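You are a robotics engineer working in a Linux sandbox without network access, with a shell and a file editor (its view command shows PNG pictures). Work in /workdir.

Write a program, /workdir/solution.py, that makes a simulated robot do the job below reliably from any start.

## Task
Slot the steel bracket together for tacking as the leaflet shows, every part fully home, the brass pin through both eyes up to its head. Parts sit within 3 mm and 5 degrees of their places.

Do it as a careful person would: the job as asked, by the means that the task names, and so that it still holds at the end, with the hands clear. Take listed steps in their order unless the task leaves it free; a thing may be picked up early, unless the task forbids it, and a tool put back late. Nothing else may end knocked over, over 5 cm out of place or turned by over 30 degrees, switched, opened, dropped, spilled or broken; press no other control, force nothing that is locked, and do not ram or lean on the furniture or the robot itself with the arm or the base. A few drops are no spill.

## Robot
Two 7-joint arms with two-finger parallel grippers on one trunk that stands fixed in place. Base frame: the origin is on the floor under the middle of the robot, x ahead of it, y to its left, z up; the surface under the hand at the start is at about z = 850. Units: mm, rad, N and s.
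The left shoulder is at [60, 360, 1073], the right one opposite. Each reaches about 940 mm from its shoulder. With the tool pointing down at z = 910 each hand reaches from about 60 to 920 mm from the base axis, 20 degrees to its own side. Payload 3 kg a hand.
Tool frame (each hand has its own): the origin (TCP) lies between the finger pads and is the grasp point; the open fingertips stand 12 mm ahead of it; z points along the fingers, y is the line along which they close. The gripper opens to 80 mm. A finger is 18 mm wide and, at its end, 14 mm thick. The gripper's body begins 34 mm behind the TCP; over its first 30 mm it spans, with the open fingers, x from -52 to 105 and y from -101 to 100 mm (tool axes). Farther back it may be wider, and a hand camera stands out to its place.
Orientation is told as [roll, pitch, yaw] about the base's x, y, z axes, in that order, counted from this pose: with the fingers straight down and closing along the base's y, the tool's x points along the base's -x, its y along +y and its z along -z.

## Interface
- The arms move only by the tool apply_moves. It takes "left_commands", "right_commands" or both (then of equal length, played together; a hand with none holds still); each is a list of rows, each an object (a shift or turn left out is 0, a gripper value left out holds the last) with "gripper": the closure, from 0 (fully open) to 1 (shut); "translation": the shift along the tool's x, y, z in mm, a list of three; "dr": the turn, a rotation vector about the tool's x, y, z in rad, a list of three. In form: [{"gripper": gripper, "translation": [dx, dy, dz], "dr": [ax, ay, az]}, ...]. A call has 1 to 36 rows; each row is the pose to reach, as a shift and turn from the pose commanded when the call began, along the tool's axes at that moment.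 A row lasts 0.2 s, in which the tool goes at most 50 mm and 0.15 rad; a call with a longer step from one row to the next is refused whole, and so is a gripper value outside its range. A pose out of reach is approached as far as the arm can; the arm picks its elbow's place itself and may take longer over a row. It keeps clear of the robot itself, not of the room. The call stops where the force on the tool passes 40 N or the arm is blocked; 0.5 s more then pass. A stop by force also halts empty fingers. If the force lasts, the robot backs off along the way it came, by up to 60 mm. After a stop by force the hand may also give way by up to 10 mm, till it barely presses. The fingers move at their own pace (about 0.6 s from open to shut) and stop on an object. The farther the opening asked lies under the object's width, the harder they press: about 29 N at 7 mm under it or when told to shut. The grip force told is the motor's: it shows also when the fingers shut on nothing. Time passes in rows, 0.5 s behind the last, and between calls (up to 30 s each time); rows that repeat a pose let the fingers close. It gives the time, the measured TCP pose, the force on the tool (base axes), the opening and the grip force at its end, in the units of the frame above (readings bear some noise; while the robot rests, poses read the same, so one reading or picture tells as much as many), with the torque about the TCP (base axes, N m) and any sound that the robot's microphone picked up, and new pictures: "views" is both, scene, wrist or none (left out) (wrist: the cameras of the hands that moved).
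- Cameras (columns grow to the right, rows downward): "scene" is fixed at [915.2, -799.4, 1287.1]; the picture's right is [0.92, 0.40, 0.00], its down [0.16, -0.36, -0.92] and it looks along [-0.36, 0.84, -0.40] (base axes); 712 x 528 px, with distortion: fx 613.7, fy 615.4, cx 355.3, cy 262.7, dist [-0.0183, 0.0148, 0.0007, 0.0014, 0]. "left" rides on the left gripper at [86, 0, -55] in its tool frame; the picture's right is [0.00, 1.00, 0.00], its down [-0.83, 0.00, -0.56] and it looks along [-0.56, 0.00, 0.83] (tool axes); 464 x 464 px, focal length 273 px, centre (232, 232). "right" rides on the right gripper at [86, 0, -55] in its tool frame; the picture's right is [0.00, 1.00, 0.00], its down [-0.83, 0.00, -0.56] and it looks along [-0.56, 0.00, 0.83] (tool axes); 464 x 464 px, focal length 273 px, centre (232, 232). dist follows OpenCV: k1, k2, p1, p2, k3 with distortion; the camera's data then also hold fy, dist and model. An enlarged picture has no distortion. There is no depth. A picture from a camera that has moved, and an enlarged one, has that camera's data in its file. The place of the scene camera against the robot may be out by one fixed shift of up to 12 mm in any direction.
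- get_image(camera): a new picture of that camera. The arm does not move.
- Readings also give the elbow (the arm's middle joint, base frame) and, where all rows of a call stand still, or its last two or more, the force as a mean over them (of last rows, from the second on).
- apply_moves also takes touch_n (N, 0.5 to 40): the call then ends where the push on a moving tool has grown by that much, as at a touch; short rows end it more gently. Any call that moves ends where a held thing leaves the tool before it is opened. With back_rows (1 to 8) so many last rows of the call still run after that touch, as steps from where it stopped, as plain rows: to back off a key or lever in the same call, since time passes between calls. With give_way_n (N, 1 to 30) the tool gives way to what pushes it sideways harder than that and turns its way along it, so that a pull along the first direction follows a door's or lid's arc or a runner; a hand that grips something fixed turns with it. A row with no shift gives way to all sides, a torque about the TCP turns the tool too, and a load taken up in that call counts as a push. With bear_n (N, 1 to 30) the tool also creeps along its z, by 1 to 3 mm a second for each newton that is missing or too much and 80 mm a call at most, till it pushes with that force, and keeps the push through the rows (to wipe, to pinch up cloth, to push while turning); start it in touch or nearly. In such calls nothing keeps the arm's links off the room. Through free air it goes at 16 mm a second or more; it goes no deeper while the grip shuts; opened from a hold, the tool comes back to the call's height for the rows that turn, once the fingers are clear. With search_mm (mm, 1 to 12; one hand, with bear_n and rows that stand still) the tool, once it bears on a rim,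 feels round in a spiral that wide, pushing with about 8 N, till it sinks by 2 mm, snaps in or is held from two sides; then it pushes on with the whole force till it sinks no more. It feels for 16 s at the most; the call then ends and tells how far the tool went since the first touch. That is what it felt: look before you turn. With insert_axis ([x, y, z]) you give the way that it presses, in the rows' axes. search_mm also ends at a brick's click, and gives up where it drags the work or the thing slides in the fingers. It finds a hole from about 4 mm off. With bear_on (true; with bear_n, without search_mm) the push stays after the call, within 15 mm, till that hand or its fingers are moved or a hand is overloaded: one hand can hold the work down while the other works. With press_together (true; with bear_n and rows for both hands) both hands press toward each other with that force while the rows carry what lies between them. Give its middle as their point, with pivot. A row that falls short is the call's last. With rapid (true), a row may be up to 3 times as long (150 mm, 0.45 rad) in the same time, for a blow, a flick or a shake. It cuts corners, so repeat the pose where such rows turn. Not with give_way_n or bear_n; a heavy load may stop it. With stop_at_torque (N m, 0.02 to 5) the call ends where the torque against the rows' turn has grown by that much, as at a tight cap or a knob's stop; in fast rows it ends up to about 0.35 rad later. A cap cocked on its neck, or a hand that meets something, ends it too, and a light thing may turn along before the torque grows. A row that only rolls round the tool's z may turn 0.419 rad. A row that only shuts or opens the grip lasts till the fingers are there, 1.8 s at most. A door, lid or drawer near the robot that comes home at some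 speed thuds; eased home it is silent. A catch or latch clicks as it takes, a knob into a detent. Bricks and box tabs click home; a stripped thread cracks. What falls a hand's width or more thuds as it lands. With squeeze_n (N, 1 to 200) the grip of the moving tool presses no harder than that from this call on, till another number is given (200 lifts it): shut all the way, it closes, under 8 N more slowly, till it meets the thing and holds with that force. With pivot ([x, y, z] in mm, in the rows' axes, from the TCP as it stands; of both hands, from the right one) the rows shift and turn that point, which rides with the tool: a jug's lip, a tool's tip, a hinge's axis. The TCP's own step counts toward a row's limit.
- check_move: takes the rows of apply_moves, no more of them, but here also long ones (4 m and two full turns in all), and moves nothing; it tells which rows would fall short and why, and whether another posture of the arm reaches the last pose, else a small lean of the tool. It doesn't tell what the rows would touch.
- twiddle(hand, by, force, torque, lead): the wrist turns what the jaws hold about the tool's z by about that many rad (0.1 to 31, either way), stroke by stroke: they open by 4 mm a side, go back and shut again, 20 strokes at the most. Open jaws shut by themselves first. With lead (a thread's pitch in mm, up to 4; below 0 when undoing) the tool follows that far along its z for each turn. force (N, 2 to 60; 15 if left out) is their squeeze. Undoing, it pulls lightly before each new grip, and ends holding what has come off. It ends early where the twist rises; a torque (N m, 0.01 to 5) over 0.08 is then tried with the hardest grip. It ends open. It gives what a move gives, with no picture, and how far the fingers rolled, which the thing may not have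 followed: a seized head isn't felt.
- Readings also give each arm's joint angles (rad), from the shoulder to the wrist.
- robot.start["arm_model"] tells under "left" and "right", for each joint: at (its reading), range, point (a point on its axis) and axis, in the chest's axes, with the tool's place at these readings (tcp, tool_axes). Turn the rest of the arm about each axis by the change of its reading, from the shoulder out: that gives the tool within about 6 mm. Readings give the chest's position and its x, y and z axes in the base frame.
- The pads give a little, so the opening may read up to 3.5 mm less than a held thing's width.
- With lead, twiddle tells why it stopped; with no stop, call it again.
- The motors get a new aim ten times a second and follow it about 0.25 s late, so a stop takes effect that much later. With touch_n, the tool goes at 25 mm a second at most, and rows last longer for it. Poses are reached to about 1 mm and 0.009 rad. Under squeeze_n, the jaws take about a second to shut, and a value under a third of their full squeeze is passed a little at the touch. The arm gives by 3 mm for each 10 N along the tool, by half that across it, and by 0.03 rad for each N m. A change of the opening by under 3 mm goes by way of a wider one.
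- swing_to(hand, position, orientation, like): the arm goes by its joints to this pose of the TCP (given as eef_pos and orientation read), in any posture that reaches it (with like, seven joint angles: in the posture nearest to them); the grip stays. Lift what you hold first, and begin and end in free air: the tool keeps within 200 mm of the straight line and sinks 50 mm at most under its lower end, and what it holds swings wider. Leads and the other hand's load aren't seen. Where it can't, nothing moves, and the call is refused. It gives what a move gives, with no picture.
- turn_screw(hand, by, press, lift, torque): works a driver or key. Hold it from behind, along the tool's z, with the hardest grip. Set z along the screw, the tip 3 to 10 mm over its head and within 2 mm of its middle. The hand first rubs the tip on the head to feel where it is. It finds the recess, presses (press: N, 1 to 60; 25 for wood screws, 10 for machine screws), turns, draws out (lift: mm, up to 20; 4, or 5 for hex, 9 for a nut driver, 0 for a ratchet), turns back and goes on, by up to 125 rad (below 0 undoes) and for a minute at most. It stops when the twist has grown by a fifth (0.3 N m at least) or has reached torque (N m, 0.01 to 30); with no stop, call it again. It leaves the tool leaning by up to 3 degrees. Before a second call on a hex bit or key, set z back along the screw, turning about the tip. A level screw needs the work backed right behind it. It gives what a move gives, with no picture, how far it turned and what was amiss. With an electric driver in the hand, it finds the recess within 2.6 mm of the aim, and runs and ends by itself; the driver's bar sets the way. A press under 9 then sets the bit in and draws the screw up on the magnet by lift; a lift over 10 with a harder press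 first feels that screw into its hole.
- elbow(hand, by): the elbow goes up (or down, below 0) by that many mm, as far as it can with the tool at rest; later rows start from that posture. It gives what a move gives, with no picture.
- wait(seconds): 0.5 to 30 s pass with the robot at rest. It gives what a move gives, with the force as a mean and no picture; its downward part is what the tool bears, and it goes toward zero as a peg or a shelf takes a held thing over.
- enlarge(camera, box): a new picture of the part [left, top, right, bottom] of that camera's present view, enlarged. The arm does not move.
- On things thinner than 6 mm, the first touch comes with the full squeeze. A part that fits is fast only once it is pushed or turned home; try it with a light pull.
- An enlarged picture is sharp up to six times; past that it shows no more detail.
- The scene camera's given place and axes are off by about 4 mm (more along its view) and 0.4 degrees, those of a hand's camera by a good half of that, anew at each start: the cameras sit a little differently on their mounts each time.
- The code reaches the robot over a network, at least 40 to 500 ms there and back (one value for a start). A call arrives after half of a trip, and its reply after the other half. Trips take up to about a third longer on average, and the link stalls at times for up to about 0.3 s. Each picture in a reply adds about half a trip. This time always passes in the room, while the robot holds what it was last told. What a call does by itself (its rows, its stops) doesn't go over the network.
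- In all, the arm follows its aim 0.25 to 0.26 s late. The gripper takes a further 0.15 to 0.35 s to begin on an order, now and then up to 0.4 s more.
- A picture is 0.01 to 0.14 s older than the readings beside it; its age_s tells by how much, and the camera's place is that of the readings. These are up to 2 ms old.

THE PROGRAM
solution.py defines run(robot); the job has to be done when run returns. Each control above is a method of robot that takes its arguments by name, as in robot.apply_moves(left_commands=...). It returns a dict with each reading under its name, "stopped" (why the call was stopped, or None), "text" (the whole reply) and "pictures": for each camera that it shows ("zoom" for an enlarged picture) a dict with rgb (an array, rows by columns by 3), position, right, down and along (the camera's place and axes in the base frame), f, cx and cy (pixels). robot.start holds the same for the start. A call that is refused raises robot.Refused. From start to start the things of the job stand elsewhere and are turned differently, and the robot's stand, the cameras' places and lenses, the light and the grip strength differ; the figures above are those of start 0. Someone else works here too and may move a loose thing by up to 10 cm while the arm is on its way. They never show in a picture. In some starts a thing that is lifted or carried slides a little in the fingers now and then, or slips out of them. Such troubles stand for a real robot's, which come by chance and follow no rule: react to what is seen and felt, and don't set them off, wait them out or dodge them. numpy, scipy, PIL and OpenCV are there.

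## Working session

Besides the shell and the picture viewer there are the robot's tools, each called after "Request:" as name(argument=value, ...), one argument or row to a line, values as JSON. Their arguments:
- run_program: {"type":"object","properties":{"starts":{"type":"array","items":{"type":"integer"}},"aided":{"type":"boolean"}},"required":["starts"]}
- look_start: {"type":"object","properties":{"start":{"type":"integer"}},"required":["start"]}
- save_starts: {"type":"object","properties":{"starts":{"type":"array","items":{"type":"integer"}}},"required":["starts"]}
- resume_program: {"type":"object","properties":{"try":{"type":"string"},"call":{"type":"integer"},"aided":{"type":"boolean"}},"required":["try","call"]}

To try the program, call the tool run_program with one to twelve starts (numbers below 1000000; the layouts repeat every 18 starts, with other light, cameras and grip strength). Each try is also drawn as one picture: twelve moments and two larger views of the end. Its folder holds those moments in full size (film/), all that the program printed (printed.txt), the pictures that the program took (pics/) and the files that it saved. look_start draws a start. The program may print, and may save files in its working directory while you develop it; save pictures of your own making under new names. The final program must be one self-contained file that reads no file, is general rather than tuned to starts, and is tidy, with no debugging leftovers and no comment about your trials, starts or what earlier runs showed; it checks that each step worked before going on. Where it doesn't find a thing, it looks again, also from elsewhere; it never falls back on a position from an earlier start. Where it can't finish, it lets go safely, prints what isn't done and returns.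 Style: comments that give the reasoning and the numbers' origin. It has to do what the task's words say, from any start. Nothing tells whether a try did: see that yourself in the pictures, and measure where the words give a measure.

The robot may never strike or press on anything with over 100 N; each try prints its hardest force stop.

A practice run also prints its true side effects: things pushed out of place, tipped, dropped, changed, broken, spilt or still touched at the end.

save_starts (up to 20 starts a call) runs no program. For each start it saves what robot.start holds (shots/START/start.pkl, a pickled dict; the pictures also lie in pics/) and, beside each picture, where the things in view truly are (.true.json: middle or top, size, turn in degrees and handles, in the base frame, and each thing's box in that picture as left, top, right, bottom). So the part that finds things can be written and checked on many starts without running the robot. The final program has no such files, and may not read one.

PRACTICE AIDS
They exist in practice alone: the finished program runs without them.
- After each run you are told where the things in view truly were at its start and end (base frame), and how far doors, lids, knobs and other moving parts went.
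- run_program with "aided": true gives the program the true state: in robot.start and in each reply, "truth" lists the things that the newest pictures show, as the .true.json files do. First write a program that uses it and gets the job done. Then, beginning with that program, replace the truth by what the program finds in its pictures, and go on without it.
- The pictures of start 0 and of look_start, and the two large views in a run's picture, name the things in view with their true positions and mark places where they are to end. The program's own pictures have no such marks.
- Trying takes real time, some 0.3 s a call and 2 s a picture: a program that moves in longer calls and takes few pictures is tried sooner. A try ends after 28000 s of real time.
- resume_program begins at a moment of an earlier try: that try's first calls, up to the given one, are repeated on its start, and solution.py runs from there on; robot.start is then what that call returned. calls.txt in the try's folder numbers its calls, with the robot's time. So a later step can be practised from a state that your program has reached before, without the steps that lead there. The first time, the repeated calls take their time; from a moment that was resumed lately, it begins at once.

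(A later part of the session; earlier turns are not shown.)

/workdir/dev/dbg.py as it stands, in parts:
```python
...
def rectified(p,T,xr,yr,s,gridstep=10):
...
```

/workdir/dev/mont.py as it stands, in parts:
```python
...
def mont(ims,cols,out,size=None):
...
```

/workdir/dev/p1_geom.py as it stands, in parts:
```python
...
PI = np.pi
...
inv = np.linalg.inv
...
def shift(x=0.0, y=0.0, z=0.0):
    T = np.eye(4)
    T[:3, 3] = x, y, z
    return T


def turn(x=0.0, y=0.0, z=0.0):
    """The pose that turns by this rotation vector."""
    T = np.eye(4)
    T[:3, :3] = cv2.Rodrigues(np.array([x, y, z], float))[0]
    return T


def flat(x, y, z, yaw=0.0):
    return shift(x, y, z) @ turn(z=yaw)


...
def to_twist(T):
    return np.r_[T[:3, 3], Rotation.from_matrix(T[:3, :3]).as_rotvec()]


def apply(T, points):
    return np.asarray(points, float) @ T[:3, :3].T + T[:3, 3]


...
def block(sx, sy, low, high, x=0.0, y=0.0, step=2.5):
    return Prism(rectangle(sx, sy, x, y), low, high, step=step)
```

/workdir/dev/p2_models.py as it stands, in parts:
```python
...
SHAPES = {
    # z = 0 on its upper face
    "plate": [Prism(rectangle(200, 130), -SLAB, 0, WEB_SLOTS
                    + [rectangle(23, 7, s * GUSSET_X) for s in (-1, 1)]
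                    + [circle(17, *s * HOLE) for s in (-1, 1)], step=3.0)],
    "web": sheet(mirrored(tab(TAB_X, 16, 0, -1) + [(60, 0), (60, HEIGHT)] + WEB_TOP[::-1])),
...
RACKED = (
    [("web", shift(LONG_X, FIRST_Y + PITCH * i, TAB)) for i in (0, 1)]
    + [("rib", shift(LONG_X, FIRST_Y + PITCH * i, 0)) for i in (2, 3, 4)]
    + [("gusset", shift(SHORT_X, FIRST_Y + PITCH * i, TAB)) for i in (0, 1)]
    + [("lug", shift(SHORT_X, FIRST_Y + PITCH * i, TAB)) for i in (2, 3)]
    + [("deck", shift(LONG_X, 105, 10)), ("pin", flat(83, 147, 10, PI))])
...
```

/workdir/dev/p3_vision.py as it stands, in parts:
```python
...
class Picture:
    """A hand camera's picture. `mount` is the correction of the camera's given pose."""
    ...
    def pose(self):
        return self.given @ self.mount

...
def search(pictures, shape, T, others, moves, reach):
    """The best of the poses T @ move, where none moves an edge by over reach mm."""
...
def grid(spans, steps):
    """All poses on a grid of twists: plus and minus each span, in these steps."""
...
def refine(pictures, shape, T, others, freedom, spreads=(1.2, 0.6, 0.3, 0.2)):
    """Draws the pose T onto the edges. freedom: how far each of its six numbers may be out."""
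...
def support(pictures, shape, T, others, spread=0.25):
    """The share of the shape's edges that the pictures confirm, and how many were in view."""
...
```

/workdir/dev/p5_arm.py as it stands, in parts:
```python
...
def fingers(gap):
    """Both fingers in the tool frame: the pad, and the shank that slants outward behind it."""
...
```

```bash
cd /workdir; cat dev/rec.py dev/dbg.py dev/mont.py dev/a6.py dev/e6.py; cat lst.py
```

```text
# ---- development only: records every picture
import pickle as _pk, zlib as _z
LOG=[]; TAG=['']
_old_picture=Arm.picture
def _picture(self,points=None):
    p=_old_picture(self,points)
    g=p.given
    LOG.append(dict(rgb=p.rgb,position=g[:3,3],right=g[:3,0],down=g[:3,1],along=g[:3,2],f=p.f,cx=p.centre[0],cy=p.centre[1],T=p.tool,gap=self.gap,cam=self.side,tag=TAG[0],mount=self.mount.copy(),lens=self.lens))
    return p
Arm.picture=_picture
def save_log(): _pk.dump(LOG,open('log.pkl','wb'))
import pickle,sys,glob
import numpy as np
np.set_printoptions(precision=3,suppress=True,linewidth=170)
for f in sorted(glob.glob('/workdir/dev/p[0-9]_*.py')): exec(compile(open(f).read(),f,'exec'))
from mont import mont
def overlay(p,bodies,others=(),k=1,dots=True):
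    im=cv2.resize(p.rgb,None,fx=k,fy=k,interpolation=cv2.INTER_CUBIC) if k!=1 else p.rgb.copy()
    for i,(sh,T) in enumerate(bodies):
        e=Edges(p,sh,T,list(others)+[b for j,b in enumerate(bodies) if j!=i],1.5)
        if len(e.points)<1: continue
        d,m=e.match(.25)
        for uv,mm in zip(e.uv,m):
            cv2.circle(im,tuple(int(v) for v in np.round((uv*k-.5)*16)),14,(0,255,0) if mm>.4 else (255,0,0),-1,cv2.LINE_AA,4)
    return im
def rectified(p,T,xr,yr,s,gridstep=10):
    xs=np.arange(xr[0],xr[1],1/s); ys=np.arange(yr[1],yr[0],-1/s)
    X,Y=np.meshgrid(xs,ys); uv=p.project(apply(T,np.stack([X,Y,0*X],-1)))
    im=p.sample(uv,p.rgb).copy(); g=im.copy()
    for x in np.arange(np.ceil(xr[0]/gridstep)*gridstep,xr[1],gridstep):
        u=int(round((x-xr[0])*s)); cv2.line(g,(u,0),(u,9999),(0,255,255)); cv2.putText(im,'%d'%x,(u+1,10),0,.33,(255,255,0))
    for y in np.arange(np.ceil(yr[0]/gridstep)*gridstep,yr[1],gridstep):
        v=int(round((yr[1]-y)*s)); cv2.line(g,(0,v),(9999,v),(0,255,255)); cv2.putText(im,'%d'%y,(1,v-1),0,.33,(255,255,0))
    return (im*.8+g*.2).astype(np.uint8)
import cv2,numpy as np,pickle,sys
def mont(ims,cols,out,size=None):
    if size: ims=[cv2.resize(i,size,interpolation=cv2.INTER_AREA) for i in ims]
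    h=max(i.shape[0] for i in ims); w=max(i.shape[1] for i in ims)
    rows=(len(ims)+cols-1)//cols
    M=np.zeros((rows*h,cols*w,3),np.uint8)
    for k,i in enumerate(ims):
        if i.ndim==2: i=np.dstack([i]*3)
        M[k//cols*h:k//cols*h+i.shape[0],k%cols*w:k%cols*w+i.shape[1]]=i
    cv2.imwrite(out,M[...,::-1])
if __name__=='__main__':
    L=pickle.load(open(sys.argv[1]+'/log.pkl','rb'))
    idx=eval(sys.argv[2]); cols=int(sys.argv[3])
    sz=eval(sys.argv[4]) if len(sys.argv)>4 else None
    ims=[]
    for i in idx:
        im=L[i]['rgb'].copy(); cv2.putText(im,f"{i} {L[i]['tag']}",(5,20),0,.6,(255,255,0),1); ims.append(im)
    mont(ims,cols,'/workdir/pics/v.png',sz)
from dbg import *
import json,re,os
def truth(run):
    s=int(re.search(r'start(\d+)',run).group(1))%18; T={}
    for c in ['scene','left','right']:
        for t in json.load(open(f'/workdir/shots/{s}/pics/000_{c}.true.json'))['things']: T[(t['name'],tuple(t['centre']))]=t
    return list(T.values())
if __name__=='__main__':
 for run in sys.argv[1:]:
  L=pickle.load(open(run+'/log.pkl','rb'))
  M=np.eye(4)
  P=[Picture(p,M) for p in L if p['tag']=='cal']
  t=[t for t in truth(run) if 'foot' in t['name']][0]
  T=flat(*t['centre'][:2],858,np.radians(t['yaw'])); sh=SHAPES['plate']
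  obs=[]
  for p in P:
    t=search([p],sh,T,[],grid([8,8,0,0,0,.02],[1,1,1,1,1,.01]),11)
    t=refine([p],sh,t,[],np.array([5,5,5,.02,.02,.02]),(1.5,1,.6,.3,.2))
    e=Edges(p,sh,t,[],1); obs.append((e,*e.match(.2)))
  for usef in (1,0):
    def f(v,split=False):
      out=[]
      for e,d,m in obs:
        f0=e.picture.f; e.picture.f=f0*(1+usef*v[10])
        out.append((e.offsets(T@flat(*v[:4]),e.picture.given@from_twist(v[4:10]))-d)*np.sqrt(m)); e.picture.f=f0
      return out if split else np.r_[np.concatenate(out),v[10]*.001]
    r=least_squares(f,np.zeros(11),loss='cauchy',f_scale=.5,x_scale=[1,1,1,.01,1,1,1,.01,.01,.01,.01]); print(run[-8:],r.x,np.array([np.median(abs(o)) for o in f(r.x,1)]))
  print('   own',np.array([np.median(abs(d)*np.sqrt(m)) for e,d,m in obs]),'true mount',to_twist([p for p in L if p['tag']=='cal'][0]['lens']@from_twist(r.x[4:10])))
def run(robot):
    np.set_printoptions(precision=3,suppress=True)
    R,L=Arm(robot,'right'),Arm(robot,'left')
    def look(arm,point,twists,leans,dist,tag,pts=None):
        point=np.array(point,float); out=arm.outward(point); az=np.arctan2(out[1],out[0])
        for tw in twists:
            for lean in leans:
                d=dist
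                T=arm.facing(point,d,az+tw,out*lean)
                while T[2,3]<LOOK_Z: d+=10; T=arm.facing(point,d,az+tw,out*lean)
                if arm.reaches(T):
                    try: arm.travel(T,LOOK_Z,rest=3)
                    except Trouble as e: print('TROUBLE',e,tag,tw,lean,arm.posture(T)[2:],arm.reply['text'][-400:])
                    TAG[0]=tag; arm.picture(pts); break
            else: print('none',tag,tw)
    park=lambda a:a.travel(tool_down(380,a.shoulder[1]*1.3,1150,0),LOOK_Z)
    park(L)
    look(R,[620,-300,850],[0],[-.3,-.15,0],420,'survey')
    look(R,[800,-150,850],[0],[-.3,-.15,0,.1],420,'survey')
    look(R,[560,0,850],[0],[-.3,-.15,0,.1],420,'survey')
    tr=robot.get_image(camera='scene')['truth']; tr=tr['things'] if isinstance(tr,dict) else tr
    t=[t for t in tr if 'foot' in t['name']][0]; P=flat(*t['centre'][:2],858,np.radians(t['yaw']))
    pts=apply(P,np.c_[rectangle(206,136),np.zeros(4)])
    look(R,P[:3,3],[-1.3,0,1.5,3.0],[0,.15,.3,.45,.6],280,'cal',pts)
    look(R,P[:3,3],[3.0],[.6,.45],420,'cal',pts)
    park(R)
    look(L,[750,100,850],[0],[-.3,-.15,0,.1],420,'survey')
    look(L,[520,100,850],[0],[-.3,-.15,0,.1],420,'survey')
    save_log()
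import json,sys,pickle,numpy as np
for s in map(int,sys.argv[1:]):
    T={}
    for c in ['scene','left','right']:
        for t in json.load(open(f'shots/{s}/pics/000_{c}.true.json'))['things']:
            T[(t['name'],tuple(t['centre']))]=t
    d=pickle.load(open(f'shots/{s}/start.pkl','rb'))
    out=[f'{s}:']
    for (n,c),t in sorted(T.items()):
        if n in('slotted foot plate','bolt boss','slotted deck','clamp screw') or n not in ('long web','toe gusset','eye lug','cross rib','brass lining pin','clamp pad'):
            out.append(f"{n.split()[-1]}{[int(v) for v in c]} y{t.get('yaw')} t{t.get('tilt')};")
    print(' '.join(out), 'L',d['left_eef_pos'],'R',d['right_eef_pos'], d['right_orientation'], d['chest position'])
```

View /workdir/start0/pics/000_scene.png

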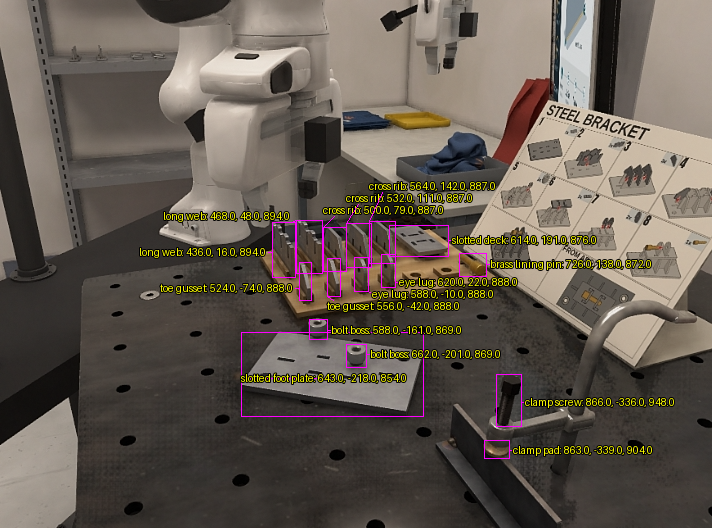

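```bash
cd /workdir; cat start0/pics/000_scene.true.json 2>/dev/null | head -c 200; cat shots/0/pics/000_scene.true.json | python3 -c "
import json,sys
d=json.load(sys.stdin)
print(d.keys())
for t in d['things']: print(t)
for k in d:
    if k!='things': print(k,d[k])
"; python3 - <<'E'
import pickle
for r in ['003_start0','004_start0','006_start4','008_start13']:
    L=pickle.load(open(f'/workdir/runs/{r}/log.pkl','rb'))
    print(r,[(i,l['tag']) for i,l in enumerate(L)], L[0].keys())
E
```

```text
dict_keys(['time_s', 'things'])
{'name': 'slotted foot plate', 'centre': [643.0, -218.0, 854.0], 'size': [200.0, 130.0, 8.0], 'yaw': 9.0, 'tilt': 0, 'foot_top_z': [850.0, 858.0], 'box': [241, 332, 423, 416]}
{'name': 'long web', 'centre': [436.0, 16.0, 894.0], 'size': [120.0, 6.0, 65.0], 'yaw': -45.0, 'tilt': 0, 'foot_top_z': [862.0, 927.0], 'box': [272, 222, 295, 277]}
{'name': 'toe gusset', 'centre': [524.0, -74.0, 888.0], 'size': [40.0, 6.0, 52.0], 'yaw': -45.0, 'tilt': 0, 'foot_top_z': [862.0, 913.0], 'box': [299, 262, 311, 300]}
{'name': 'eye lug', 'centre': [588.0, -10.0, 888.0], 'size': [40.0, 6.0, 52.0], 'yaw': -45.0, 'tilt': 0, 'foot_top_z': [862.0, 913.0], 'box': [354, 257, 368, 291]}
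{'name': 'bolt boss', 'centre': [662.0, -201.0, 869.0], 'size': [24.0, 24.0, 22.0], 'yaw': -106.0, 'tilt': 0, 'foot_top_z': [858.0, 880.0], 'box': [346, 344, 366, 367]}
{'name': 'long web', 'centre': [468.0, 48.0, 894.0], 'size': [120.0, 6.0, 65.0], 'yaw': -45.0, 'tilt': 0, 'foot_top_z': [862.0, 927.0], 'box': [296, 220, 322, 273]}
{'name': 'toe gusset', 'centre': [556.0, -42.0, 888.0], 'size': [40.0, 6.0, 52.0], 'yaw': -45.0, 'tilt': 0, 'foot_top_z': [862.0, 913.0], 'box': [327, 258, 340, 296]}
{'name': 'eye lug', 'centre': [620.0, 22.0, 888.0], 'size': [40.0, 6.0, 52.0], 'yaw': -45.0, 'tilt': 0, 'foot_top_z': [862.0, 913.0], 'box': [381, 254, 395, 287]}
{'name': 'bolt boss', 'centre': [588.0, -161.0, 869.0], 'size': [24.0, 24.0, 22.0], 'yaw': -64.0, 'tilt': 0, 'foot_top_z': [858.0, 880.0], 'box': [309, 319, 327, 339]}
{'name': 'cross rib', 'centre': [500.0, 79.0, 887.0], 'size': [104.0, 6.0, 50.0], 'yaw': -45.0, 'tilt': 0, 'foot_top_z': [862.0, 912.0], 'box': [323, 227, 346, 271]}
{'name': 'cross rib', 'centre': [532.0, 111.0, 887.0], 'size': [104.0, 6.0, 50.0], 'yaw': -45.0, 'tilt': 0, 'foot_top_z': [862.0, 912.0], 'box': [346, 223, 371, 267]}
{'name': 'cross rib', 'centre': [564.0, 142.0, 887.0], 'size': [104.0, 6.0, 50.0], 'yaw': -45.0, 'tilt': 0, 'foot_top_z': [862.0, 912.0], 'box': [369, 221, 395, 263]}
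{'name': 'slotted deck', 'centre': [614.0, 191.0, 876.0], 'size': [124.0, 56.0, 8.0], 'yaw': -45.0, 'tilt': 0, 'foot_top_z': [872.0, 880.0], 'box': [389, 225, 448, 256]}
{'name': 'brass lining pin', 'centre': [726.0, 138.0, 872.0], 'size': [20.0, 20.0, 67.0], 'yaw': 45.0, 'tilt': 90, 'foot_top_z': [862.0, 882.0], 'box': [459, 253, 486, 276]}
{'name': 'clamp screw', 'centre': [866.0, -336.0, 948.0], 'handles': [[868.0, -334.0, 969.0]], 'moves': 'turns', 'axis': [0.07, 0.07, 0.99], 'pivot': [867.0, -335.0, 951.0], 'now': -240.0, 'shut_open': [-1440.0, 1440.0], 'box': [496, 374, 521, 426]}
{'name': 'clamp pad', 'centre': [863.0, -339.0, 904.0], 'moves': 'slides', 'axis': [0.07, 0.07, 0.99], 'now': -1.2, 'shut_open': [-7.0, 7.0], 'box': [484, 440, 509, 458]}
time_s 0.0
003_start0 [(0, 'top'), (1, 'topz'), (2, 'slot'), (3, 'slot'), (4, 'slot'), (5, 'slot'), (6, 'hole'), (7, 'cal'), (8, 'cal'), (9, 'cal'), (10, 'cal'), (11, 'cal'), (12, 'cal'), (13, 'rack')] dict_keys(['position', 'right', 'down', 'along', 'f', 'cx', 'cy', 'age_s', 'rgb', 'tag', 'box', 'cam', 'T', 'gap', 'q'])
004_start0 [(0, 'web above'), (1, 'web open'), (2, 'web held'), (3, 'web held'), (4, 'web'), (5, 'web'), (6, 'web'), (7, 'rib above'), (8, 'rib open'), (9, 'rib held'), (10, 'rib held'), (11, 'rib'), (12, 'rib'), (13, 'rib'), (14, 'gusset above'), (15, 'gusset open'), (16, 'gusset held'), (17, 'gusset held'), (18, 'gusset'), (19, 'gusset'), (20, 'gusset'), (21, 'lug above'), (22, 'lug open'), (23, 'lug held'), (24, 'lug held'), (25, 'lug'), (26, 'lug'), (27, 'lug')] dict_keys(['position', 'right', 'down', 'along', 'f', 'cx', 'cy', 'age_s', 'rgb', 'tag', 'box', 'cam', 'T', 'gap', 'q'])
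006_start4 [(0, 'hand'), (1, 'hand'), (2, 'hand'), (3, 'hand'), (4, 'hand'), (5, 'hand'), (6, 'cal'), (7, 'cal'), (8, 'cal'), (9, 'cal'), (10, 'drag'), (11, 'drag'), (12, 'rack'), (13, 'rack'), (14, 'gusset'), (15, 'gusset'), (16, 'lug'), (17, 'lug'), (18, 'deck'), (19, 'deck'), (20, 'pin'), (21, 'pin'), (22, 'boss'), (23, 'boss')] dict_keys(['position', 'right', 'down', 'along', 'f', 'cx', 'cy', 'fy', 'dist', 'model', 'age_s', 'rgb', 'tag', 'box', 'cam'])
008_start13 [(0, 'survey'), (1, 'survey'), (2, 'survey'), (3, 'cal'), (4, 'cal'), (5, 'cal'), (6, 'cal'), (7, 'cal'), (8, 'survey'), (9, 'survey')] dict_keys(['rgb', 'position', 'right', 'down', 'along', 'f', 'cx', 'cy', 'T', 'gap', 'cam', 'tag', 'mount', 'lens'])
```

```bash
cd /workdir; cat dev/a4.py; python3 dev/mont.py runs/006_start4 "range(12,24)" 4 "(400,400)"
```

```text
from dbg import *
L=pickle.load(open('../runs/006_start4/log.pkl','rb'))
M=np.eye(4)
P=[Picture(p,M) for p in L if p['tag']=='cal']
T=flat(775,-192,858,np.radians(59)); sh=SHAPES['plate']
obs=[]
for p in P:
    t=search([p],sh,T,[],grid([6,6,0,0,0,.02],[1,1,1,1,1,.01]),9)
    t=refine([p],sh,t,[],np.array([5,5,5,.02,.02,.02]),(1.5,1,.6,.3,.2)); print(to_twist(inv(T)@t),support([p],sh,t,[]))
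    e=Edges(p,sh,t,[],1); obs.append((e,*e.match(.2)))
for usef in (1,0):
  def f(v):
    out=[]
    for e,d,m in obs:
        f0=e.picture.f; e.picture.f=f0*(1+usef*v[10])
        out.append((e.offsets(T@flat(*v[:4]),e.picture.given@from_twist(v[4:10]))-d)*np.sqrt(m)); e.picture.f=f0
    return np.r_[np.concatenate(out),v[10]*.001]
  r=least_squares(f,np.zeros(11),loss='cauchy',f_scale=.5,x_scale=[1,1,1,.01,1,1,1,.01,.01,.01,.01]); print(r.x,np.median(abs(r.fun)))
M[:]=from_twist(r.x[4:10]); pickle.dump(M,open('m6.pkl','wb'))
R=flat(675,103,862,np.radians(-45))
P={i:Picture(L[i],M) for i in range(12,24)}
for kind,t0 in RACKED:
    oth=[(SHAPES[k],R@t) for k,t in RACKED if t is not t0]+[(SHAPES['rack'],R)]
    ps=[P[i] for i in (13,15,17,19,21)]
    t=search(ps,SHAPES[kind],R@t0,oth,grid([8,8,2,0,0,0],[1,1,1,1,1,1]),12)
    t=refine(ps,SHAPES[kind],t,oth,np.array([5,5,5,.01,.01,.02])); print(kind,to_twist(inv(R)@t),support(ps,SHAPES[kind],t,oth))
mont([rectified(P[12],R,(-130,130),(-190,260),2,20),rectified(P[13],R@shift(z=12),(-130,130),(-190,190),2.4,20)],2,'../pics/v.png')
```

View /workdir/pics/v.png

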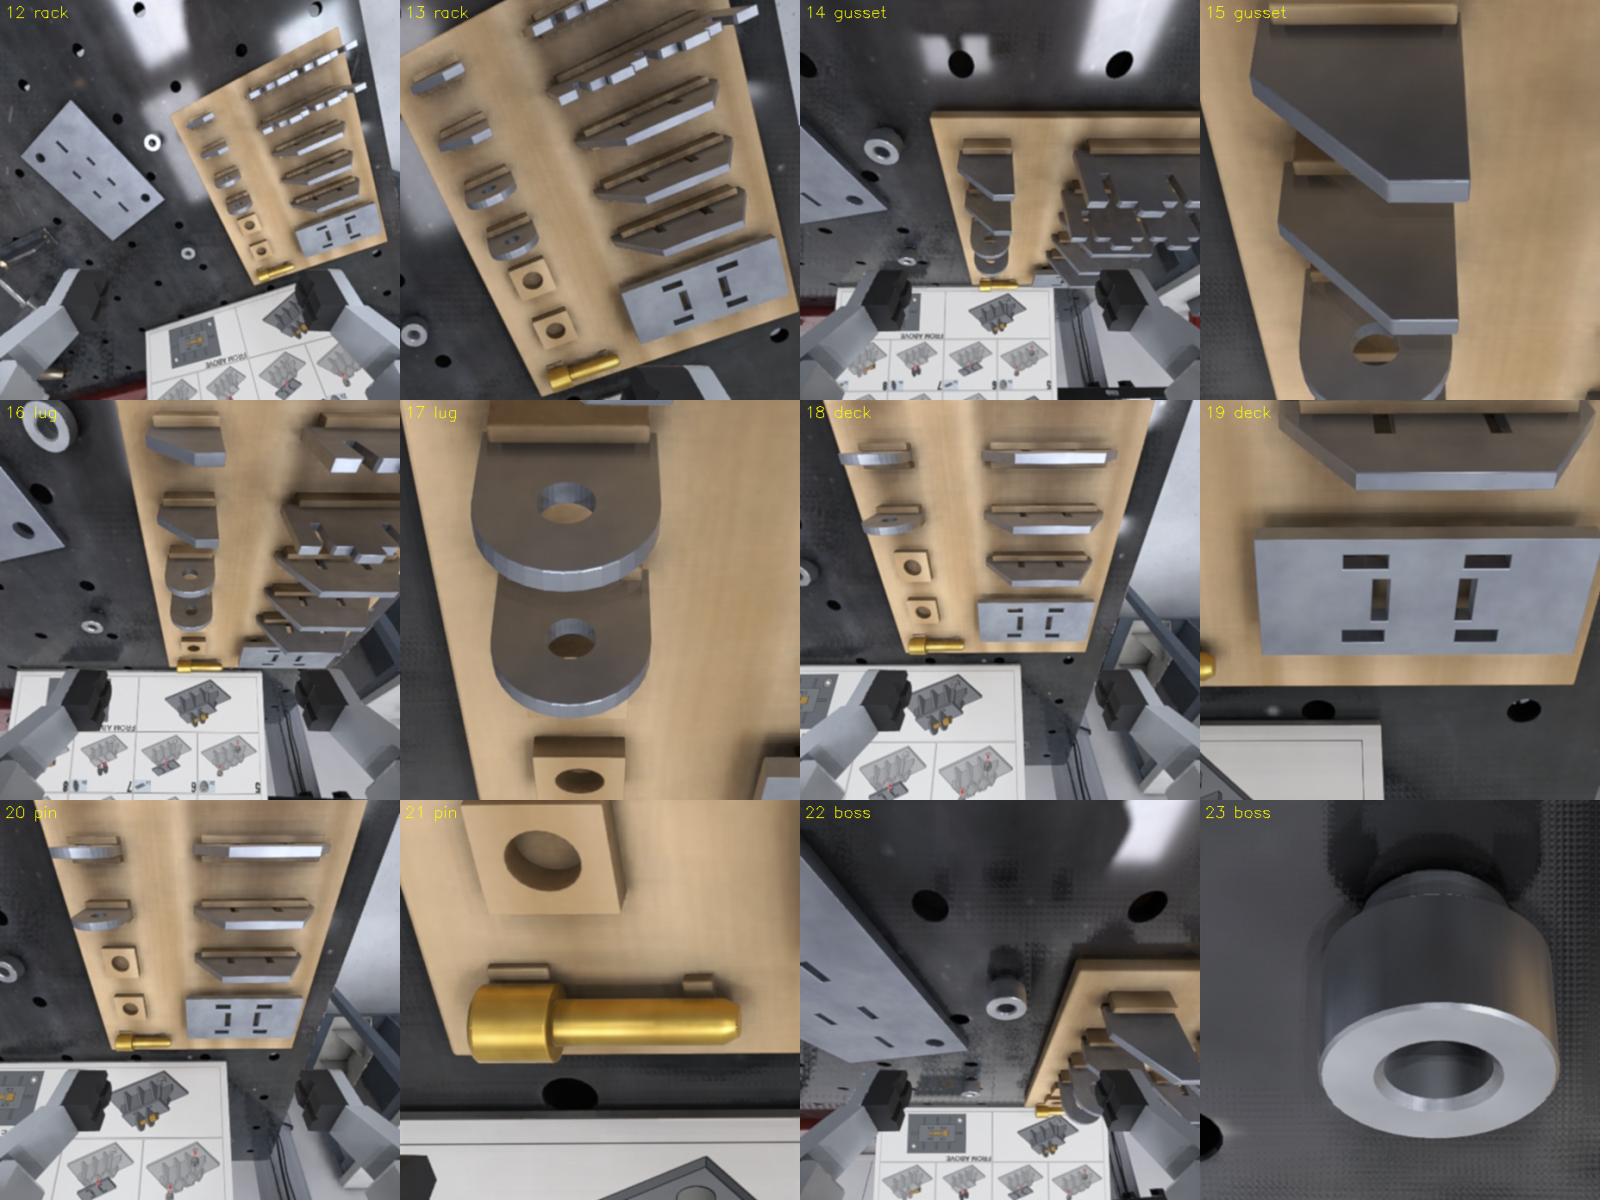

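```bash
cd /workdir/dev; cat > a7.py <<'E'
from dbg import *
L=pickle.load(open('../runs/006_start4/log.pkl','rb'))
M=pickle.load(open('m6.pkl','rb'))
R=flat(675,103,862,np.radians(-45))
P={i:Picture(L[i],M) for i in range(12,24)}
fit={}
for n,(kind,t0) in enumerate(RACKED):
    oth=[(SHAPES[k],R@t) for k,t in RACKED if t is not t0]+[(SHAPES['rack'],R)]
    ps=[P[i] for i in (13,15,17,19,21,16,18,20)]
    t=search(ps,SHAPES[kind],R@t0,oth,grid([6,6,2,0,0,0],[1,1,1,1,1,1]),12)
    t=refine(ps,SHAPES[kind],t,oth,np.array([5,5,5,.01,.01,.02])); print(kind,to_twist(inv(R)@t),support(ps,SHAPES[kind],t,oth)); fit[n]=t
face=shift(y=-3)@turn(x=PI/2)
ims=[rectified(P[19],fit[9]@shift(z=8),(-66,66),(-34,34),6,5),
 rectified(P[15],fit[5]@face,(-33,33),(-10,50),8,5),
 rectified(P[17],fit[7]@face,(-33,33),(-10,50),8,5),
 rectified(P[21],fit[10],(-35,60),(-25,25),8,5)]
mont(ims,2,'../pics/v.png')
pickle.dump(fit,open('fit6.pkl','wb'))
E
python3 a7.py
```

```text
web [ -46.177 -144.636    5.728    0.002   -0.002   -0.002] (0.5353167340887272, 209)
web [-46.164 -99.896   6.624   0.002   0.001   0.001] (0.5354399366341945, 519)
rib [-46.165 -54.988  -1.122   0.001   0.002   0.   ] (0.5349652503503431, 635)
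rib [-46.136  -9.989  -1.254  -0.001  -0.     -0.002] (0.5215012938789674, 733)
rib [-46.572  35.558  -1.878   0.002  -0.     -0.001] (0.5378407923754319, 960)
gusset [  79.868 -144.536    7.373    0.005   -0.       0.019] (0.5885507250062261, 245)
gusset [ 79.783 -99.238   6.51    0.01    0.001   0.016] (0.6279070151925888, 260)
lug [ 78.694 -54.547   6.574   0.009   0.002   0.005] (0.6164089711554177, 697)
lug [78.9   -9.467  6.448  0.011 -0.004  0.008] (0.5658025935871073, 642)
deck [-46.417 104.992   9.081   0.004  -0.      0.001] (0.5037989159863767, 1834)
pin [ 81.631 148.733   7.87   -0.005   0.     -3.133] (0.2661354270383644, 564)
```

View /workdir/pics/v.png

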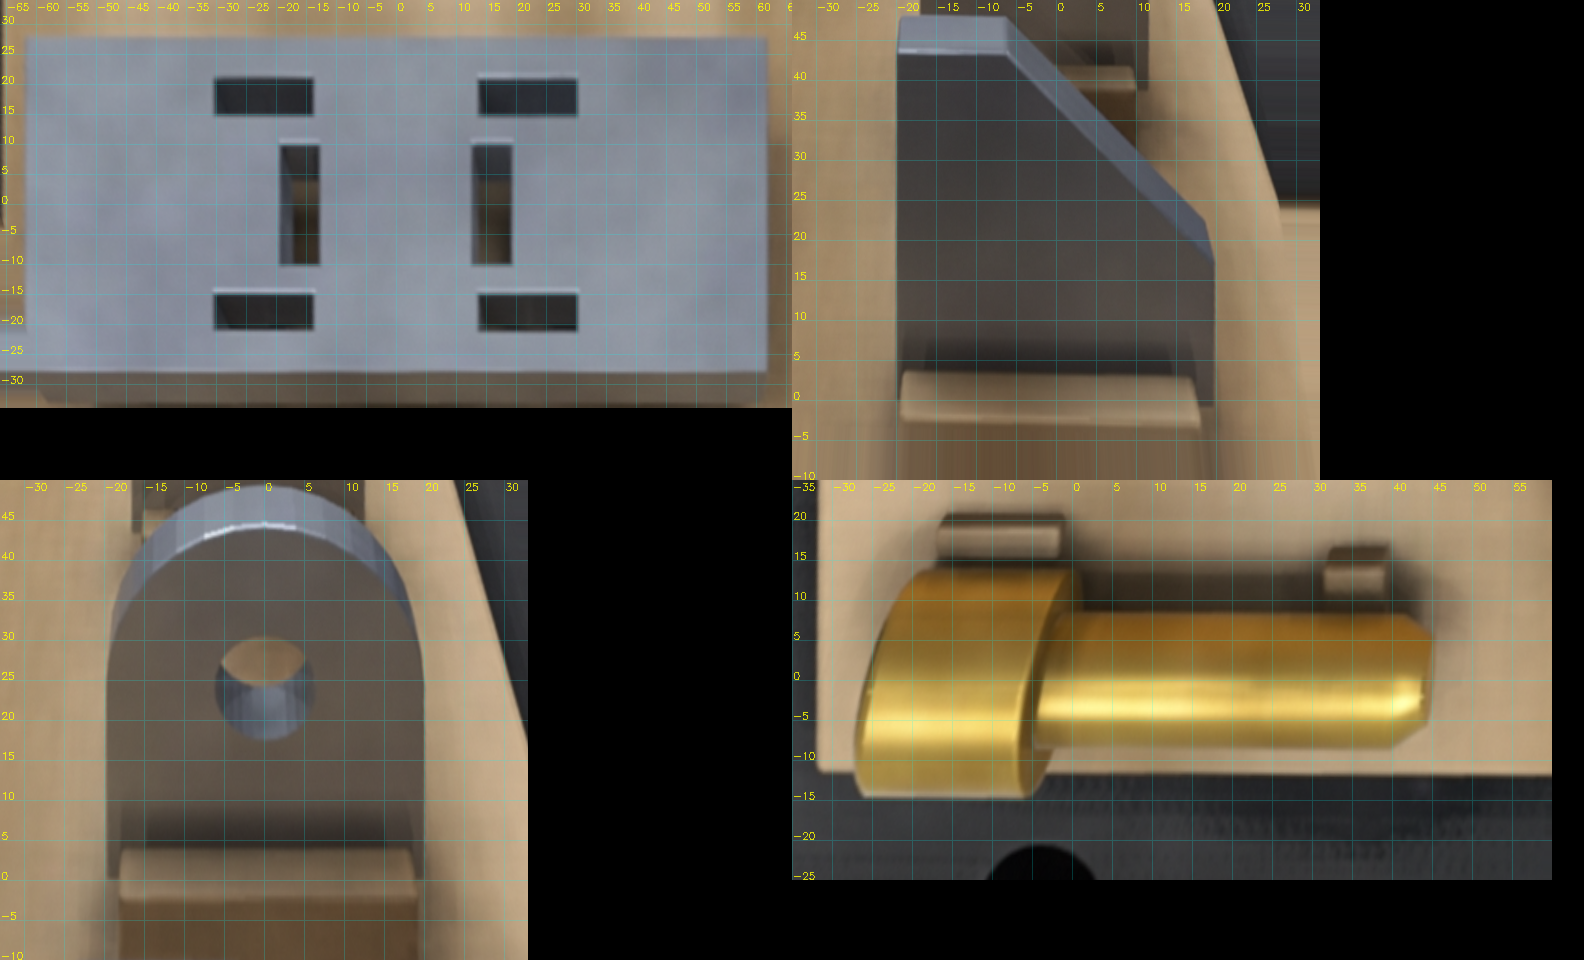

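```bash
cd /workdir/dev; cat > a8.py <<'E'
from dbg import *
L=pickle.load(open('../runs/006_start4/log.pkl','rb'))
M=pickle.load(open('m6.pkl','rb')); fit=pickle.load(open('fit6.pkl','rb'))
R=flat(675,103,862,np.radians(-45))
P={i:Picture(L[i],M) for i in range(12,24)}
face=shift(y=-3)@turn(x=PI/2)
ims=[rectified(P[16],fit[3]@face,(-66,66),(-10,60),6,5),
 rectified(P[19],fit[4]@face,(-66,66),(-10,60),6,5),
 rectified(P[14],fit[0]@face,(-66,66),(-10,60),6,5),
 rectified(P[13],R@shift(z=11),(20,152),(-170,-100),6,5),
 rectified(P[13],R@shift(z=11),(-110,22),(-80,-10),6,5),
 rectified(P[13],R@shift(z=7),(20,152),(20,110),5,5)]
mont(ims,2,'../pics/v.png')
E
python3 a8.py
```

```text
(no output)
```

View /workdir/pics/v.png

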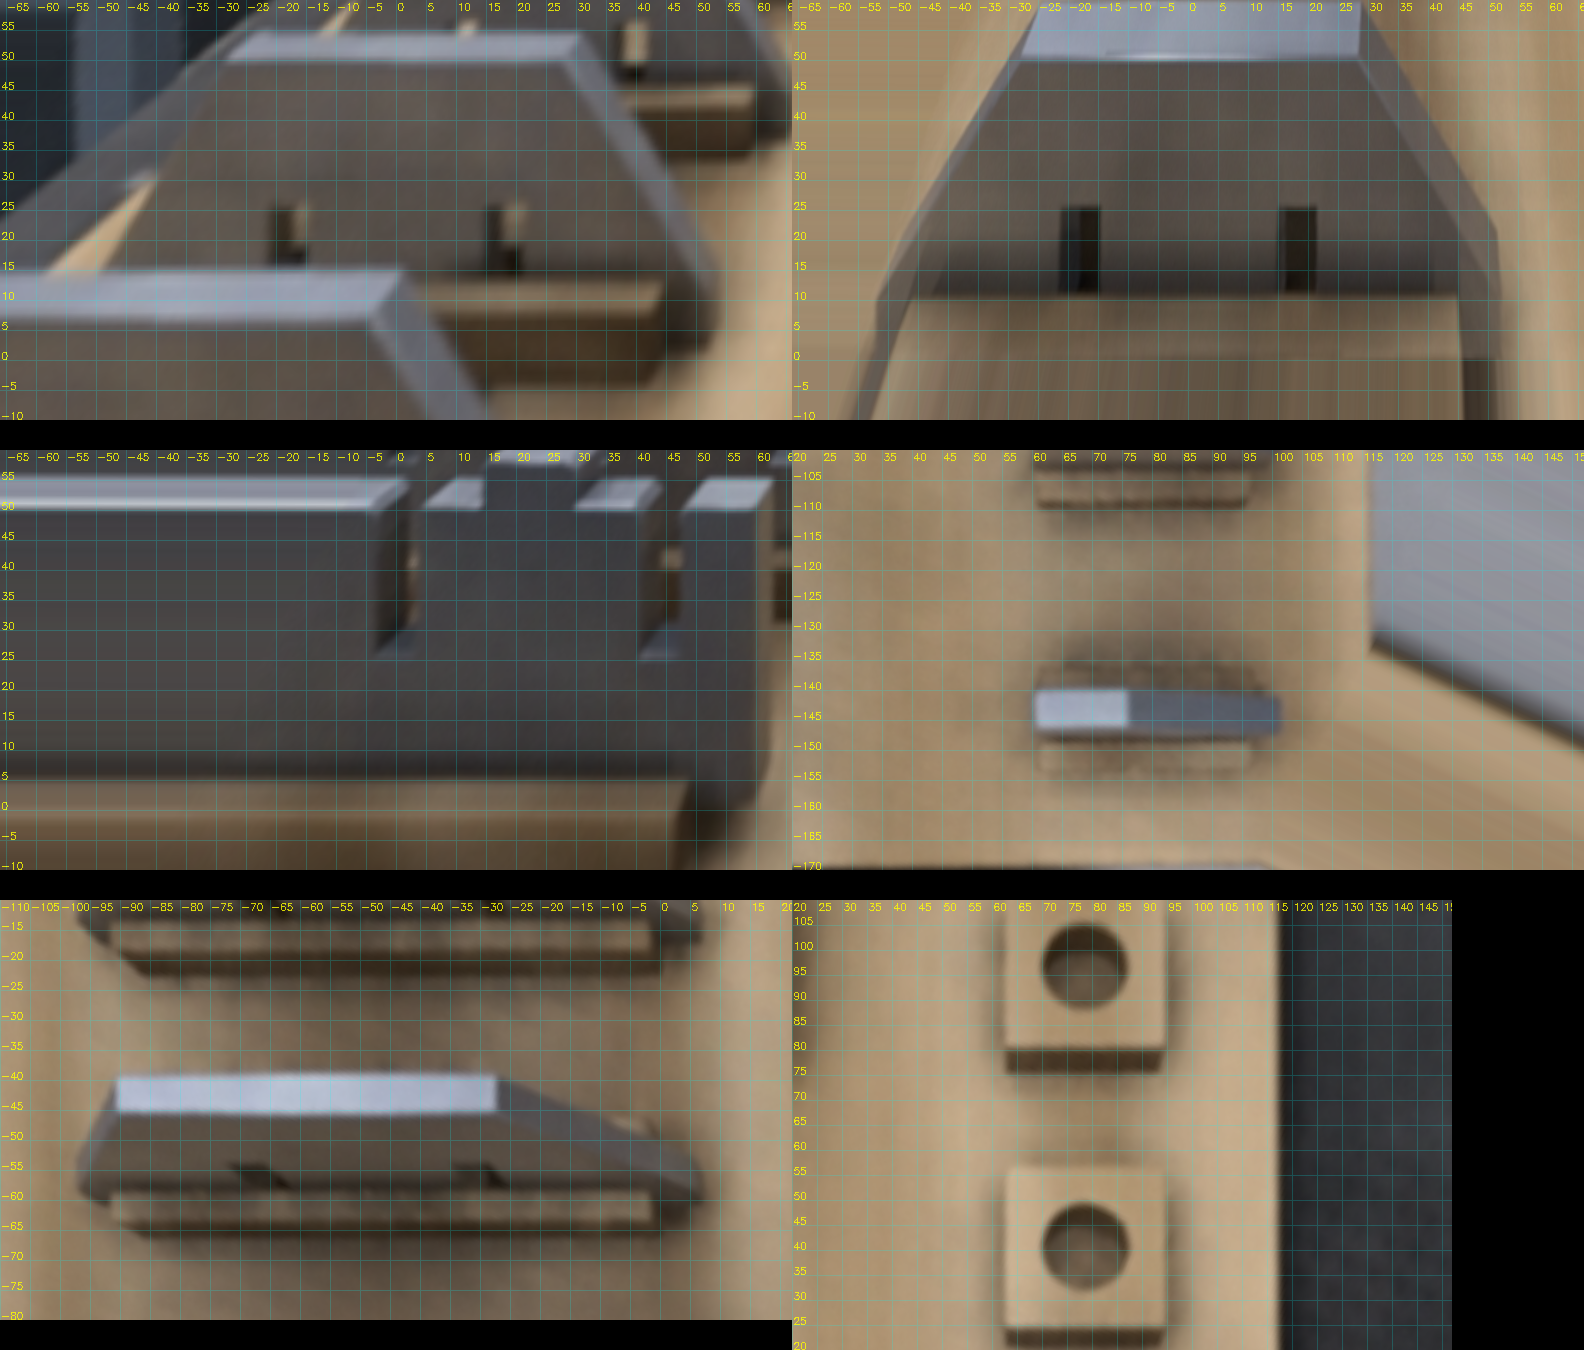

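```bash
cd /workdir; python3 - <<'E'
import pickle
L=pickle.load(open('runs/004_start0/log.pkl','rb'))
for i,l in enumerate(L): print(i,l['tag'],l['cam'],l['box'],l['rgb'].shape)
E
python3 dev/mont.py runs/004_start0 "[5,6,12,13,19,20,26,27,3,10,17,24]" 4 "(440,400)"
```

```text
0 web above right None (464, 464, 3)
1 web open right None (464, 464, 3)
2 web held right None (464, 464, 3)
3 web held right [132, 150, 332, 350] (464, 464, 3)
4 web scene None (528, 712, 3)
5 web scene [45, 249, 245, 397] (526, 712, 3)
6 web scene [85, 293, 205, 383] (526, 712, 3)
7 rib above right None (464, 464, 3)
8 rib open right None (464, 464, 3)
9 rib held right None (464, 464, 3)
10 rib held right [132, 150, 332, 350] (464, 464, 3)
11 rib scene None (528, 712, 3)
12 rib scene [45, 249, 245, 397] (526, 712, 3)
13 rib scene [85, 293, 205, 383] (526, 712, 3)
14 gusset above right None (464, 464, 3)
15 gusset open right None (464, 464, 3)
16 gusset held right None (464, 464, 3)
17 gusset held right [132, 150, 332, 350] (464, 464, 3)
18 gusset scene None (528, 712, 3)
19 gusset scene [45, 249, 245, 397] (526, 712, 3)
20 gusset scene [85, 293, 205, 383] (526, 712, 3)
21 lug above right None (464, 464, 3)
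22 lug open right None (464, 464, 3)
23 lug held right None (464, 464, 3)
24 lug held right [132, 150, 332, 350] (464, 464, 3)
25 lug scene None (528, 712, 3)
26 lug scene [45, 249, 245, 397] (526, 712, 3)
27 lug scene [85, 293, 205, 383] (526, 712, 3)
```

View /workdir/pics/v.png

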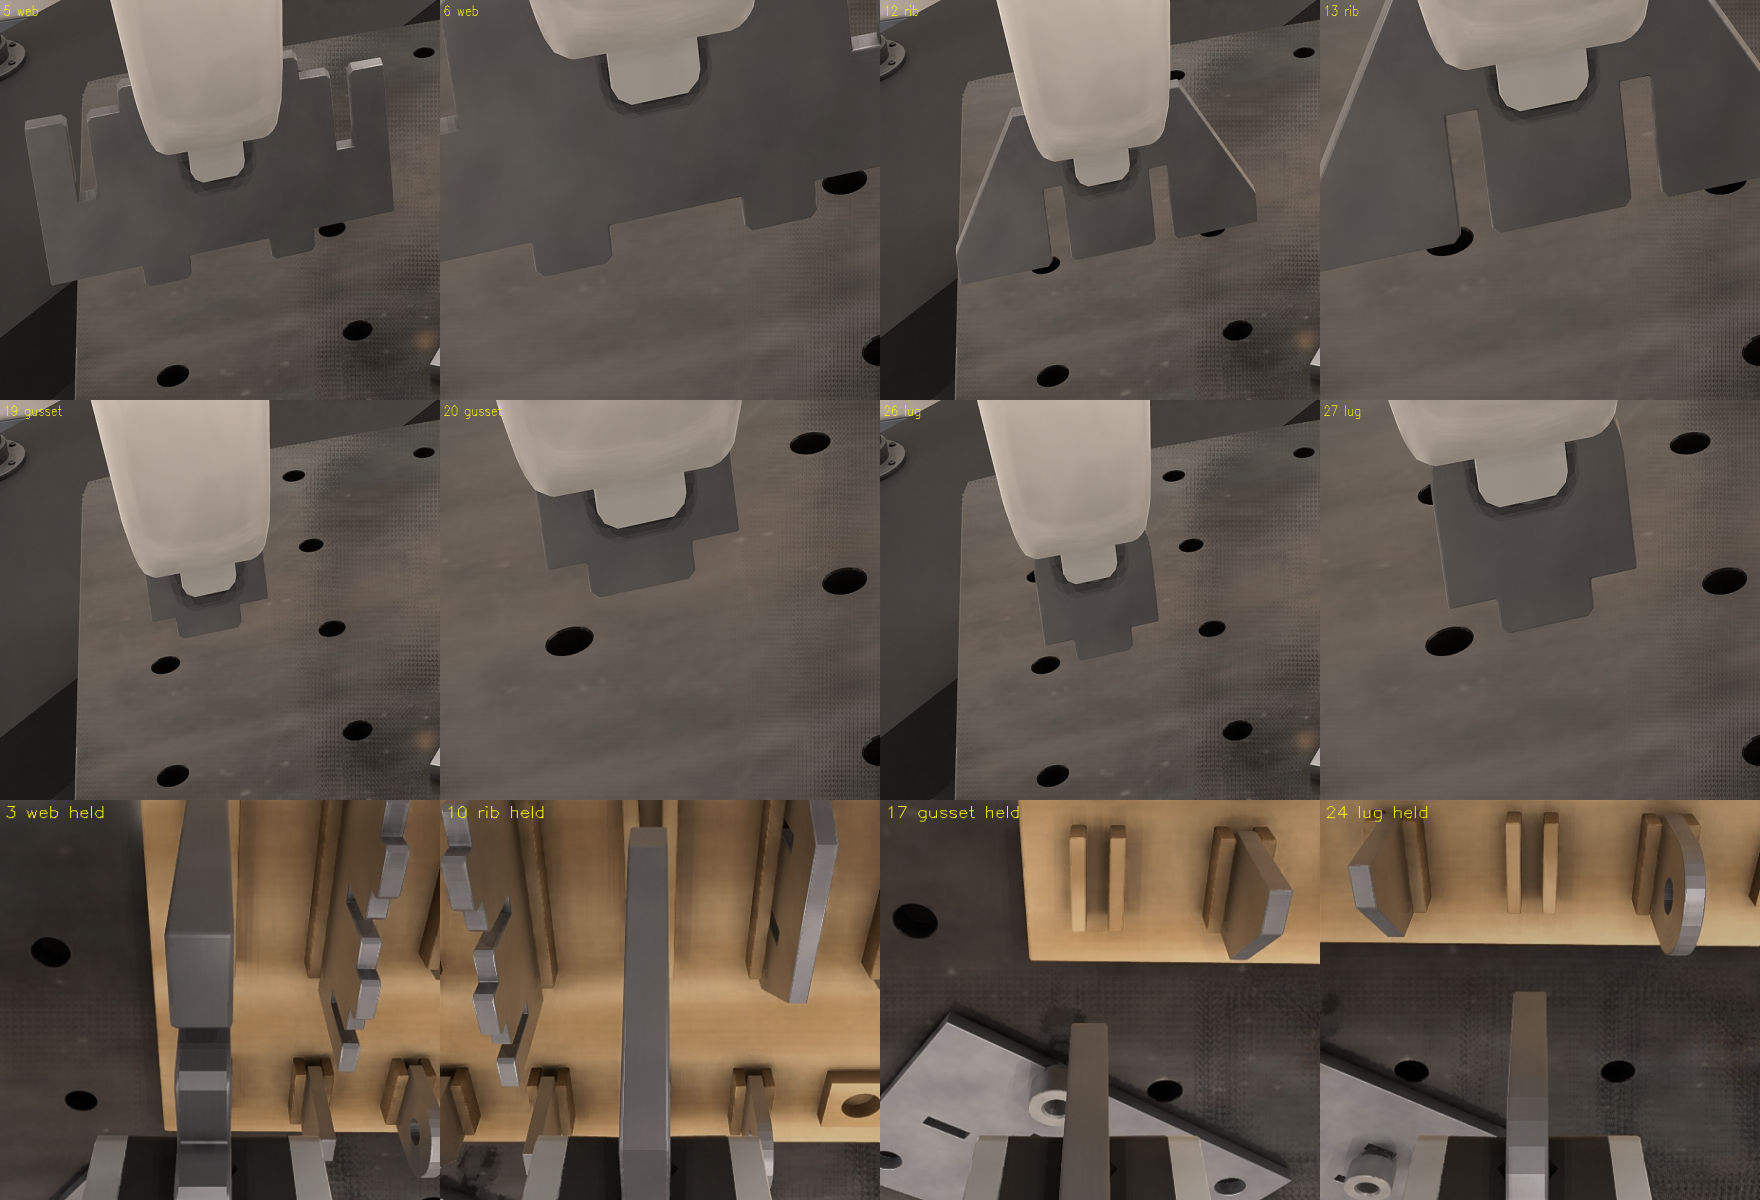

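```bash
cd /workdir/dev; cat > a9.py <<'E'
from dbg import *
L=pickle.load(open('../runs/004_start0/log.pkl','rb'))
ims=[]
for i,kind,z in ((5,'web',42.5),(13,'rib',43),(20,'gusset',25.5),(27,'lug',38.5)):
    p=Picture(L[i],np.eye(4)); T=L[i]['T']; 
    if T is None or True:
        T=L[i]['T']
    G=np.eye(4); G[:3,:3]=np.diag([-1,1,-1]); G[2,3]=z
    best=None
    for flip in (0,PI):
        t0=T@G@turn(z=flip)
        oth=[(fingers(6),T),([block(46,60,-60,-7)],T)]
        t=search([p],SHAPES[kind],t0,oth,grid([14,0,14,0,.0,0],[1,1,1,1,1,1]),20)
        t=refine([p],SHAPES[kind],t,oth,np.array([5,.1,5,.001,.03,.001]))
        s=support([p],SHAPES[kind],t,oth); print(kind,flip,to_twist(inv(t0)@t),s)
        if flip==0: best=t
    eye=apply(inv(best),p.pose[:3,3]); print(eye, to_twist(T))
    face=shift(y=3*np.sign(eye[1]))@turn(x=PI/2)
    ims.append(rectified(p,best@face,(-66,66) if i==5 else (-33,33),(-12,62) if i==5 else (-12,30),6 if i==5 else 12,5))
mont(ims,2,'../pics/v.png')
E
python3 a9.py
```

```text
Traceback (most recent call last):
  File "/workdir/dev/a9.py", line 5, in <module>
    p=Picture(L[i],np.eye(4)); T=L[i]['T'];
                                 ~~~~^^^^^
KeyError: 'T'
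```

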